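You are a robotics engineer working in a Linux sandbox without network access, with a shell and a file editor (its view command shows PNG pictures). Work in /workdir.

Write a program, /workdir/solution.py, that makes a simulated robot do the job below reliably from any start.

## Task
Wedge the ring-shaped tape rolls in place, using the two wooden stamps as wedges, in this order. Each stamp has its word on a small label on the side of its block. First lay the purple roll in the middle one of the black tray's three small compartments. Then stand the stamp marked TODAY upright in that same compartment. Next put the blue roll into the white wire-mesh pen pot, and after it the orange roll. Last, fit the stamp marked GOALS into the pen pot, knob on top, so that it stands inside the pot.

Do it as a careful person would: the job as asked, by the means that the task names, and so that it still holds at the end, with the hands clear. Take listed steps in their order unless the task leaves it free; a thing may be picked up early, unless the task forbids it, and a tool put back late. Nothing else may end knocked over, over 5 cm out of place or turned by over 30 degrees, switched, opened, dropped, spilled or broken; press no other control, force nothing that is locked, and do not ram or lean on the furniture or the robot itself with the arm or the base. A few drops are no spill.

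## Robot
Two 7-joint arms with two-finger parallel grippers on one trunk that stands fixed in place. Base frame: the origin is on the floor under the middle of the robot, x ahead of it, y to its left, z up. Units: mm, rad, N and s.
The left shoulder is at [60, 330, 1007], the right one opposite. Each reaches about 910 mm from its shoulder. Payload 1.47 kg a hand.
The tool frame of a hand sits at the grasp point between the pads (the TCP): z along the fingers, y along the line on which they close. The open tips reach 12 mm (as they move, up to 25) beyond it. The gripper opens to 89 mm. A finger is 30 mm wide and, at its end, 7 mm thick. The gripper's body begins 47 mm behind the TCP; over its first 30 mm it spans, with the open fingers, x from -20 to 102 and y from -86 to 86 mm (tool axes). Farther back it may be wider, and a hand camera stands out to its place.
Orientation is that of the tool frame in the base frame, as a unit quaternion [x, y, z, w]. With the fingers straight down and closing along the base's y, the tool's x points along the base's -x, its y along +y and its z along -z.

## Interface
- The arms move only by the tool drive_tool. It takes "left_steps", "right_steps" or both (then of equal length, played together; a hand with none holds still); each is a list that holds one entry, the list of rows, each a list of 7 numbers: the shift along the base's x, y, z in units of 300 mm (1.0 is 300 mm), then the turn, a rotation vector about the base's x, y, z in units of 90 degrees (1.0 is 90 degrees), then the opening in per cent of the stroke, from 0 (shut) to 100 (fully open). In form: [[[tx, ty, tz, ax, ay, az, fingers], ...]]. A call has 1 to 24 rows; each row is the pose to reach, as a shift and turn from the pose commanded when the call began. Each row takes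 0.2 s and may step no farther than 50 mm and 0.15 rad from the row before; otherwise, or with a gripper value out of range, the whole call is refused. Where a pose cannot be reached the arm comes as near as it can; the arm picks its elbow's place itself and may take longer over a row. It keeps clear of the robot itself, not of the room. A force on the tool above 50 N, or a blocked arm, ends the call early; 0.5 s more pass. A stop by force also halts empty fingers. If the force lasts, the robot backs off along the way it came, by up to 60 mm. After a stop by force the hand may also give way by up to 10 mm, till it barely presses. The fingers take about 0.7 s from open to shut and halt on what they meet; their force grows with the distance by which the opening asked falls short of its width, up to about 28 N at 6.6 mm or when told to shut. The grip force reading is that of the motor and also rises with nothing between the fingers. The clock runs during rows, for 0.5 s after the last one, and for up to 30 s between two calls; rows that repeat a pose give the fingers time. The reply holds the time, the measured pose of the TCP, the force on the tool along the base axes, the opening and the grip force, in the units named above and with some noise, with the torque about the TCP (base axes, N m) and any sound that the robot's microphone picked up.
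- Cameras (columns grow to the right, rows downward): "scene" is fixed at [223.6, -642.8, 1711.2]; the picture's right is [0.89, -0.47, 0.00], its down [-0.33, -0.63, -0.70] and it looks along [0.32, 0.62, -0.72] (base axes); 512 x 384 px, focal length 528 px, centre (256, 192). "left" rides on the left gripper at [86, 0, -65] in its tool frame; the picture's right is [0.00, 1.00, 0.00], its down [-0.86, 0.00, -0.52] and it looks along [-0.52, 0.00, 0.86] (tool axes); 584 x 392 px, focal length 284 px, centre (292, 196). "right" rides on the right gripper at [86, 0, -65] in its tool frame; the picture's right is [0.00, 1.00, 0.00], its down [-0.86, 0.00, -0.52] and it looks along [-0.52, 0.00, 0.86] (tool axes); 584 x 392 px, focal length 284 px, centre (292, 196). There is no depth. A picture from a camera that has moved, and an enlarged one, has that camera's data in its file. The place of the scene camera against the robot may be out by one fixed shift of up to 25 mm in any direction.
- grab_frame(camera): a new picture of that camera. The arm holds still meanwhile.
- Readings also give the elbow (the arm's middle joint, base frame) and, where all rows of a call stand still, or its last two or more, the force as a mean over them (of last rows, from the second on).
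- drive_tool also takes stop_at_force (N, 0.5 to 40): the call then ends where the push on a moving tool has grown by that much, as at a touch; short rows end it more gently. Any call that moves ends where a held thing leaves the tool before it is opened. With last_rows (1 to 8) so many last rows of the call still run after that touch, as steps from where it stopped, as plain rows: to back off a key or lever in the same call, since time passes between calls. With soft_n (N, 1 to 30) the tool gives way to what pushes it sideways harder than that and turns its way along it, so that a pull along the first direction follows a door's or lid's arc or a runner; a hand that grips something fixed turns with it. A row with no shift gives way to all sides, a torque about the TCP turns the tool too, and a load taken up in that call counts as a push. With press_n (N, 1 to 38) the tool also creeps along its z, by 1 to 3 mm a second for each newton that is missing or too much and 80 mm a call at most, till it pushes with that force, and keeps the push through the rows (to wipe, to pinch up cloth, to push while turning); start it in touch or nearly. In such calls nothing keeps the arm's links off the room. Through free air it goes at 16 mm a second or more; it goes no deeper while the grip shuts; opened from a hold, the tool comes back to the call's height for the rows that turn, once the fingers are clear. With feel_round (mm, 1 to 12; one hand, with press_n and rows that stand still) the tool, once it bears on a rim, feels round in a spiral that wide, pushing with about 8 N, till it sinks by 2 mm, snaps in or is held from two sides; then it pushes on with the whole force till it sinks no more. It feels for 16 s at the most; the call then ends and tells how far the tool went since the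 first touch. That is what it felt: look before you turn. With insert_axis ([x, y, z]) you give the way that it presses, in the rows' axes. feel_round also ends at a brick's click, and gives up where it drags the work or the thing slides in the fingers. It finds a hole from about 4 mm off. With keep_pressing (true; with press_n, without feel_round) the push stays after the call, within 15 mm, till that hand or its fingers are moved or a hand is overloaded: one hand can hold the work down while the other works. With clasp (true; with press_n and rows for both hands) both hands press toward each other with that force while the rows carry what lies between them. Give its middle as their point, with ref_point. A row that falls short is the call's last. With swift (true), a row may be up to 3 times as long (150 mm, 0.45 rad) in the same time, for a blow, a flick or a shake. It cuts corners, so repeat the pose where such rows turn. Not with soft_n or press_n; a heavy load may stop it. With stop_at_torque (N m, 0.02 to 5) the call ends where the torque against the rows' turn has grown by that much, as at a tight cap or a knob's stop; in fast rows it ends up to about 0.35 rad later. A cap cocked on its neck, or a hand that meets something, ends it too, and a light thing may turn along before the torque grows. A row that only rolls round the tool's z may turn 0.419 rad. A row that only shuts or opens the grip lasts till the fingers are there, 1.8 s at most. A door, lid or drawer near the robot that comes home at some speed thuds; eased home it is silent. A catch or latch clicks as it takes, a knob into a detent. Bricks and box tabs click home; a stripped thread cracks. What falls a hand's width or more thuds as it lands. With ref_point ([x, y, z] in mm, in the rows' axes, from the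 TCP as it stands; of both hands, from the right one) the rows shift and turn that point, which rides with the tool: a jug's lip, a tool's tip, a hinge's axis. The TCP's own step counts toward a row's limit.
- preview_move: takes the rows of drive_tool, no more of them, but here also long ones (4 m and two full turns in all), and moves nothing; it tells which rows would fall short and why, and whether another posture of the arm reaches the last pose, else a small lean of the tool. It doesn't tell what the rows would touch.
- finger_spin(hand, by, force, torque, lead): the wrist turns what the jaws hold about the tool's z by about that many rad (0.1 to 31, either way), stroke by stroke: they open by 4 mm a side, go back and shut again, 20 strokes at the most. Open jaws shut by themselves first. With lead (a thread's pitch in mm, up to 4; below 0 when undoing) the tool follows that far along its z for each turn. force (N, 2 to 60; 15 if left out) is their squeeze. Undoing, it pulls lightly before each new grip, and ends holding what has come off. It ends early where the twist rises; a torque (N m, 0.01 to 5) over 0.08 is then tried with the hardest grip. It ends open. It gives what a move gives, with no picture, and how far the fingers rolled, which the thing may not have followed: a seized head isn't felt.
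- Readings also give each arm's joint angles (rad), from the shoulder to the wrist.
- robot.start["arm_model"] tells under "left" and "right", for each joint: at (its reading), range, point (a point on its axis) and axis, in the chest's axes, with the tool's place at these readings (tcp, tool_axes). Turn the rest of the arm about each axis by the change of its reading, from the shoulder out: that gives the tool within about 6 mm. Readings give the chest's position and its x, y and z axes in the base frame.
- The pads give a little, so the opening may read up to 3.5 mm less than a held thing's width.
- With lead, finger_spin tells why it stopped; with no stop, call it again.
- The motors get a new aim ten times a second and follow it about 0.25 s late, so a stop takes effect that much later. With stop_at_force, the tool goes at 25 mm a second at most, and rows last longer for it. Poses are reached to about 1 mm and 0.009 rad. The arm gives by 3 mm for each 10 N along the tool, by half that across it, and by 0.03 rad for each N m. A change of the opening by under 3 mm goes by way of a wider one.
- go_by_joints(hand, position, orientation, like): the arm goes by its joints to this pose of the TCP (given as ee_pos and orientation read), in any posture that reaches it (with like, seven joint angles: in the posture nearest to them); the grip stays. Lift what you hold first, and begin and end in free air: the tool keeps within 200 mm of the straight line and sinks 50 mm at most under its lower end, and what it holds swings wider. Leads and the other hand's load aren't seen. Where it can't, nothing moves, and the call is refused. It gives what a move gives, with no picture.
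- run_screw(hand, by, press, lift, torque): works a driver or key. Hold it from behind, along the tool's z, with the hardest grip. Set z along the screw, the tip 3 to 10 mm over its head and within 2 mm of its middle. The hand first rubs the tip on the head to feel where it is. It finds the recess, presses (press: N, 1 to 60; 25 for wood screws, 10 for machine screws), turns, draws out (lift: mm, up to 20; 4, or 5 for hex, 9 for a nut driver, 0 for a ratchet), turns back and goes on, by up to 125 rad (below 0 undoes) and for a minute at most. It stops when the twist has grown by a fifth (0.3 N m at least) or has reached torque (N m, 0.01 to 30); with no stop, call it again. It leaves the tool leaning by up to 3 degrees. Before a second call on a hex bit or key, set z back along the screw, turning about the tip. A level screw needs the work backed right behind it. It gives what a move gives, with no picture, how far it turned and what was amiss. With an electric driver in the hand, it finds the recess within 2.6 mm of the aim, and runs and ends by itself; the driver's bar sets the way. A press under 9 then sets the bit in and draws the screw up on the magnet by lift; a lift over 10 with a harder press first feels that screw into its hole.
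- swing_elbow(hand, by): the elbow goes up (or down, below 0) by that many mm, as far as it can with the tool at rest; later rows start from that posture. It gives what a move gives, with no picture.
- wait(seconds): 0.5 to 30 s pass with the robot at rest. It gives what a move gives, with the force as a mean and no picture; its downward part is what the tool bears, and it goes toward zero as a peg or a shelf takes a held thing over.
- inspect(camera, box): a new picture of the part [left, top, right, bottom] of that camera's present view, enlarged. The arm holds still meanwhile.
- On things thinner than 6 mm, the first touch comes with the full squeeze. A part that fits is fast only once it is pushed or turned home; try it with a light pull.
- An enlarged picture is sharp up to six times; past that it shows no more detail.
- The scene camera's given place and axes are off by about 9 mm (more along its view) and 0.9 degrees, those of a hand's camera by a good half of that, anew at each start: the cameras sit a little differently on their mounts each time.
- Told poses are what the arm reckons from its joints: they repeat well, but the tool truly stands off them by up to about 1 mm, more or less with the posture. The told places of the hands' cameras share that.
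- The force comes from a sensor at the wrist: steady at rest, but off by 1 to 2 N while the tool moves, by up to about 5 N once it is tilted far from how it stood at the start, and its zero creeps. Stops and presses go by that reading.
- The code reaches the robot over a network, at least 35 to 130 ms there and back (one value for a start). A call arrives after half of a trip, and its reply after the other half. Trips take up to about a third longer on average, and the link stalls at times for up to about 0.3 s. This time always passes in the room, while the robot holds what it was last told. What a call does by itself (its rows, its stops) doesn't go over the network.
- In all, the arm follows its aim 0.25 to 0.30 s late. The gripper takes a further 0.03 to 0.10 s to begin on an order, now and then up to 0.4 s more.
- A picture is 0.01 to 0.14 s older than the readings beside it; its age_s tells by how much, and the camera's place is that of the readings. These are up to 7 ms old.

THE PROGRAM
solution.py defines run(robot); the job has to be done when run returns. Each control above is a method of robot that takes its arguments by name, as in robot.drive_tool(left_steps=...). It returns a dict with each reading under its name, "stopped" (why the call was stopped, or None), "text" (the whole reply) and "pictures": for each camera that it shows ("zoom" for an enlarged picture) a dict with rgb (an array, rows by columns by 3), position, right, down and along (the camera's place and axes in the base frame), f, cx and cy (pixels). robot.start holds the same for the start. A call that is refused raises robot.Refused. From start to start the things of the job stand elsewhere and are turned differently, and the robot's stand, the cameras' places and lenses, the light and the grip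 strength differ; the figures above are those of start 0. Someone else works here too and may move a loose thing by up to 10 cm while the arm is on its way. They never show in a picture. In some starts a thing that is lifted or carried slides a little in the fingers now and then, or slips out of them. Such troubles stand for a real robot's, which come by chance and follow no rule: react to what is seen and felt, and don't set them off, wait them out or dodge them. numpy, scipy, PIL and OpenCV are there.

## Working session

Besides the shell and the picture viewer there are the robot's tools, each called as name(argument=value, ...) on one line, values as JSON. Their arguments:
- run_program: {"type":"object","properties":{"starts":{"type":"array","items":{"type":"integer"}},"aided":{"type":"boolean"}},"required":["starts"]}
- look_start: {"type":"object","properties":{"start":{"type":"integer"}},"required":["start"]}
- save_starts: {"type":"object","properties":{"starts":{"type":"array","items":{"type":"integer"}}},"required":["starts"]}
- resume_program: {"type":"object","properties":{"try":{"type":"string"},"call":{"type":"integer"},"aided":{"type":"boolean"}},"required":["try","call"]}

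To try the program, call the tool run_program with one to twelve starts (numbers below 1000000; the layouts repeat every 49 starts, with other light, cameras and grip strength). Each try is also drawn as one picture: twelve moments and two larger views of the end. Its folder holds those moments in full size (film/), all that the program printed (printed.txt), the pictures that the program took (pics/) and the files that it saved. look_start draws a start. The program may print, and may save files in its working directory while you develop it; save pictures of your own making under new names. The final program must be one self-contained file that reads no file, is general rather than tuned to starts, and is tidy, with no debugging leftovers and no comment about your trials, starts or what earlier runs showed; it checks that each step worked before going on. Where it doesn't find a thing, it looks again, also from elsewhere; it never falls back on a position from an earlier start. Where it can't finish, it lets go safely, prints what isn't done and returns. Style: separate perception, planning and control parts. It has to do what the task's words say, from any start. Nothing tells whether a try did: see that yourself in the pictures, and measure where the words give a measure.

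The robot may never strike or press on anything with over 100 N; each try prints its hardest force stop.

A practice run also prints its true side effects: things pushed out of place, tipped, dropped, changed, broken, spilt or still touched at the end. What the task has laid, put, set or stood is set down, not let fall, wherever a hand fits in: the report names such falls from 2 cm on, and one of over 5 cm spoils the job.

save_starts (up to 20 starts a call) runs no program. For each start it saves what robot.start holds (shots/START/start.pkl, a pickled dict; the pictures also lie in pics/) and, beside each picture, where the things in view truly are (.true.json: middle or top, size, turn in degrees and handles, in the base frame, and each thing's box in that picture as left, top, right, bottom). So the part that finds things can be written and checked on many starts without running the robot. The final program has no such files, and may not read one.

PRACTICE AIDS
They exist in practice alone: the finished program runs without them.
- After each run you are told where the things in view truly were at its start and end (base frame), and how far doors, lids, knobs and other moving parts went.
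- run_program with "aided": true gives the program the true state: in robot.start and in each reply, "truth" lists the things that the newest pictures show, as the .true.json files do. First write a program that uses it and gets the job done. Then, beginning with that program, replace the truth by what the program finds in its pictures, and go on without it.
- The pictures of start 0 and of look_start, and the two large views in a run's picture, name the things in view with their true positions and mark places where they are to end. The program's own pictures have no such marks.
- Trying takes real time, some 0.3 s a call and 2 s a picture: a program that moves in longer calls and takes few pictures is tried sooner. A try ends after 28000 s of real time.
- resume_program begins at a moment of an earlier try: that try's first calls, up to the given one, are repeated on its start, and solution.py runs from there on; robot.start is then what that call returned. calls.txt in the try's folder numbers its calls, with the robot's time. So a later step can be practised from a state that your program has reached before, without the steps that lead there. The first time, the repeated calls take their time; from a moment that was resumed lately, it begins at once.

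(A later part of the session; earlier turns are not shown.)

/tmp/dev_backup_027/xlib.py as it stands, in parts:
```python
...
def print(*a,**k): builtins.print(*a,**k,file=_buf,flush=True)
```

View /workdir/tmp/v.png

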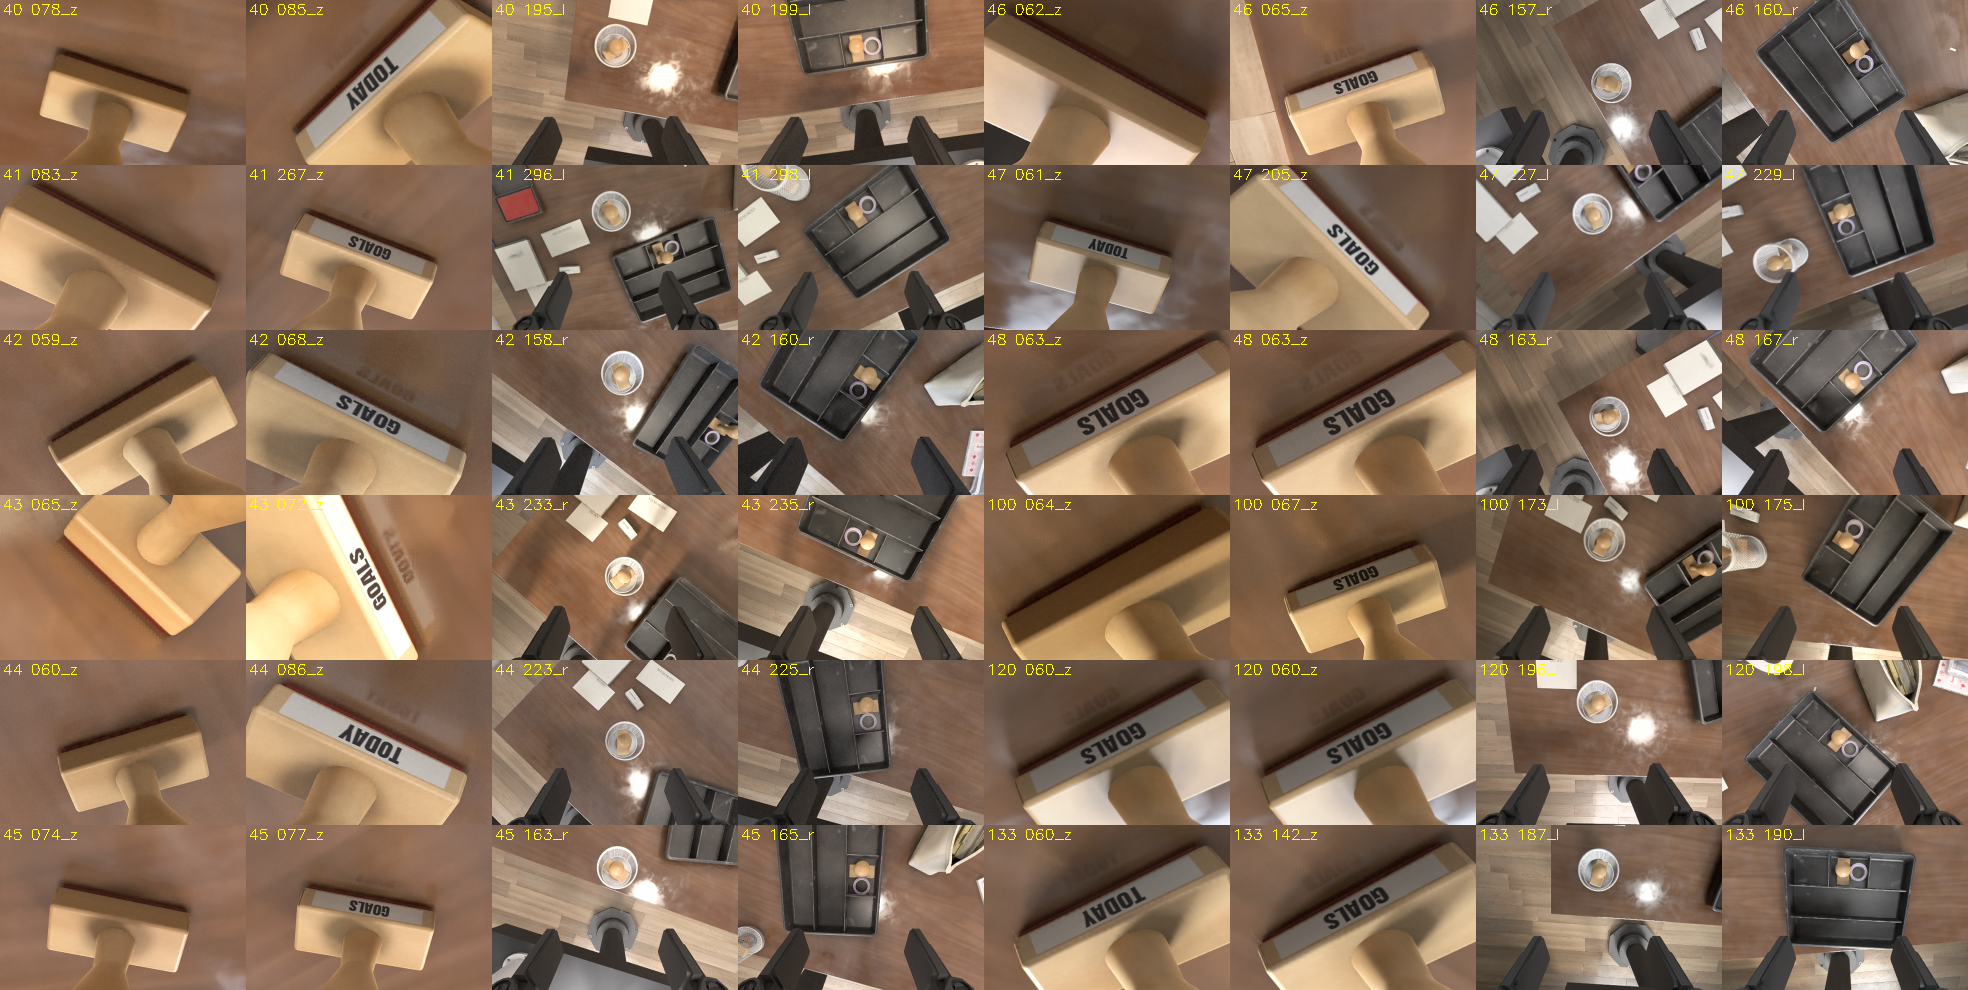

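View /workdir/runs/031_start48/film.png

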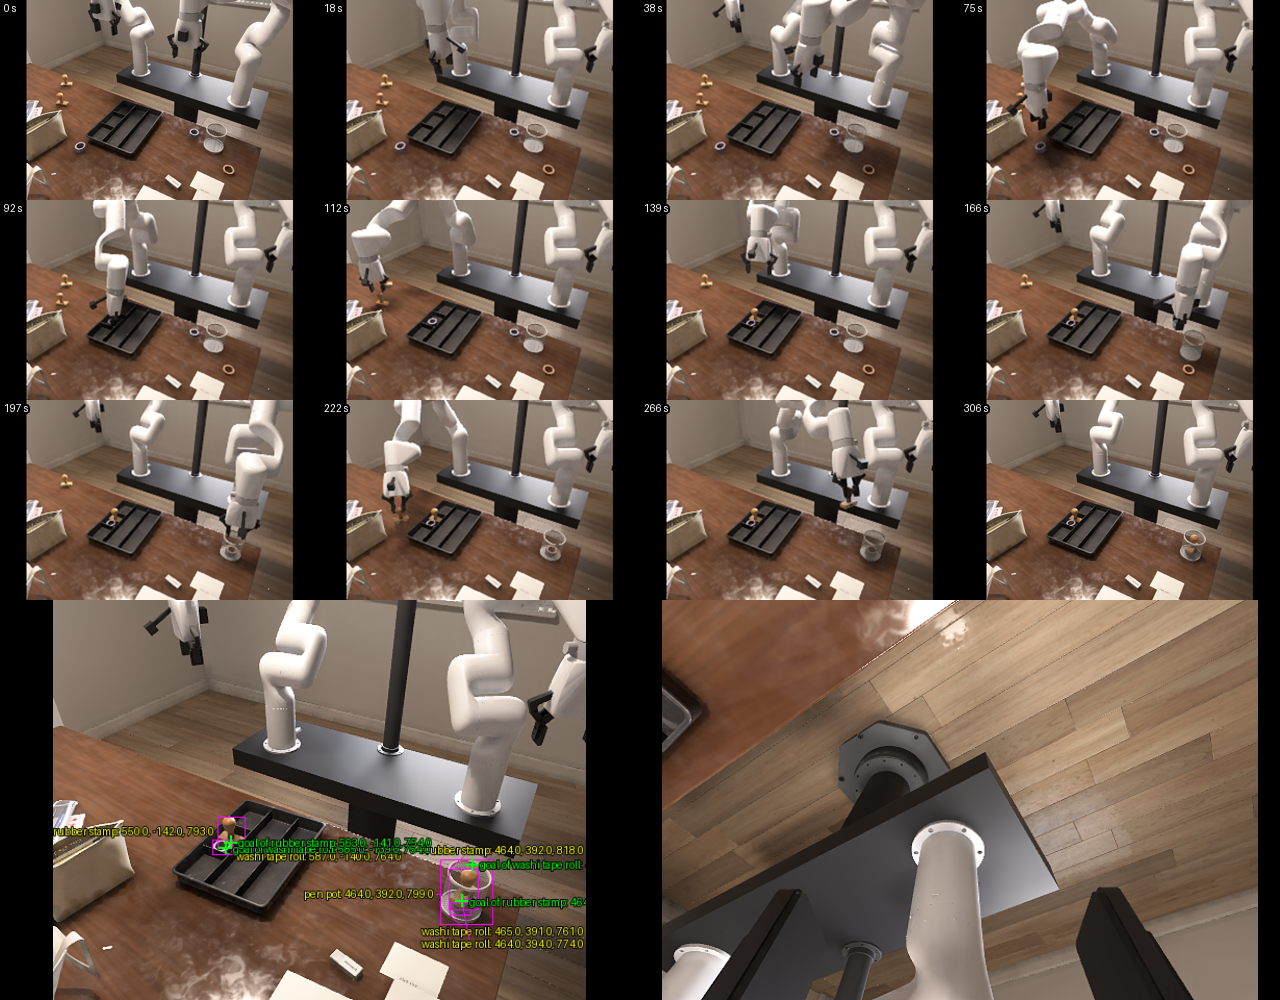

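```bash
cd /workdir && md5sum solution.py && wc -l solution.py && python3 -c "import ast;ast.parse(open('solution.py').read());print('parses')" && grep -nE "open\(|pickle|imread|imwrite|truth|\.save\(" solution.py | head
```

```text
27fa483387a1125af902d53ebb3db286  solution.py
2213 solution.py
parses
```

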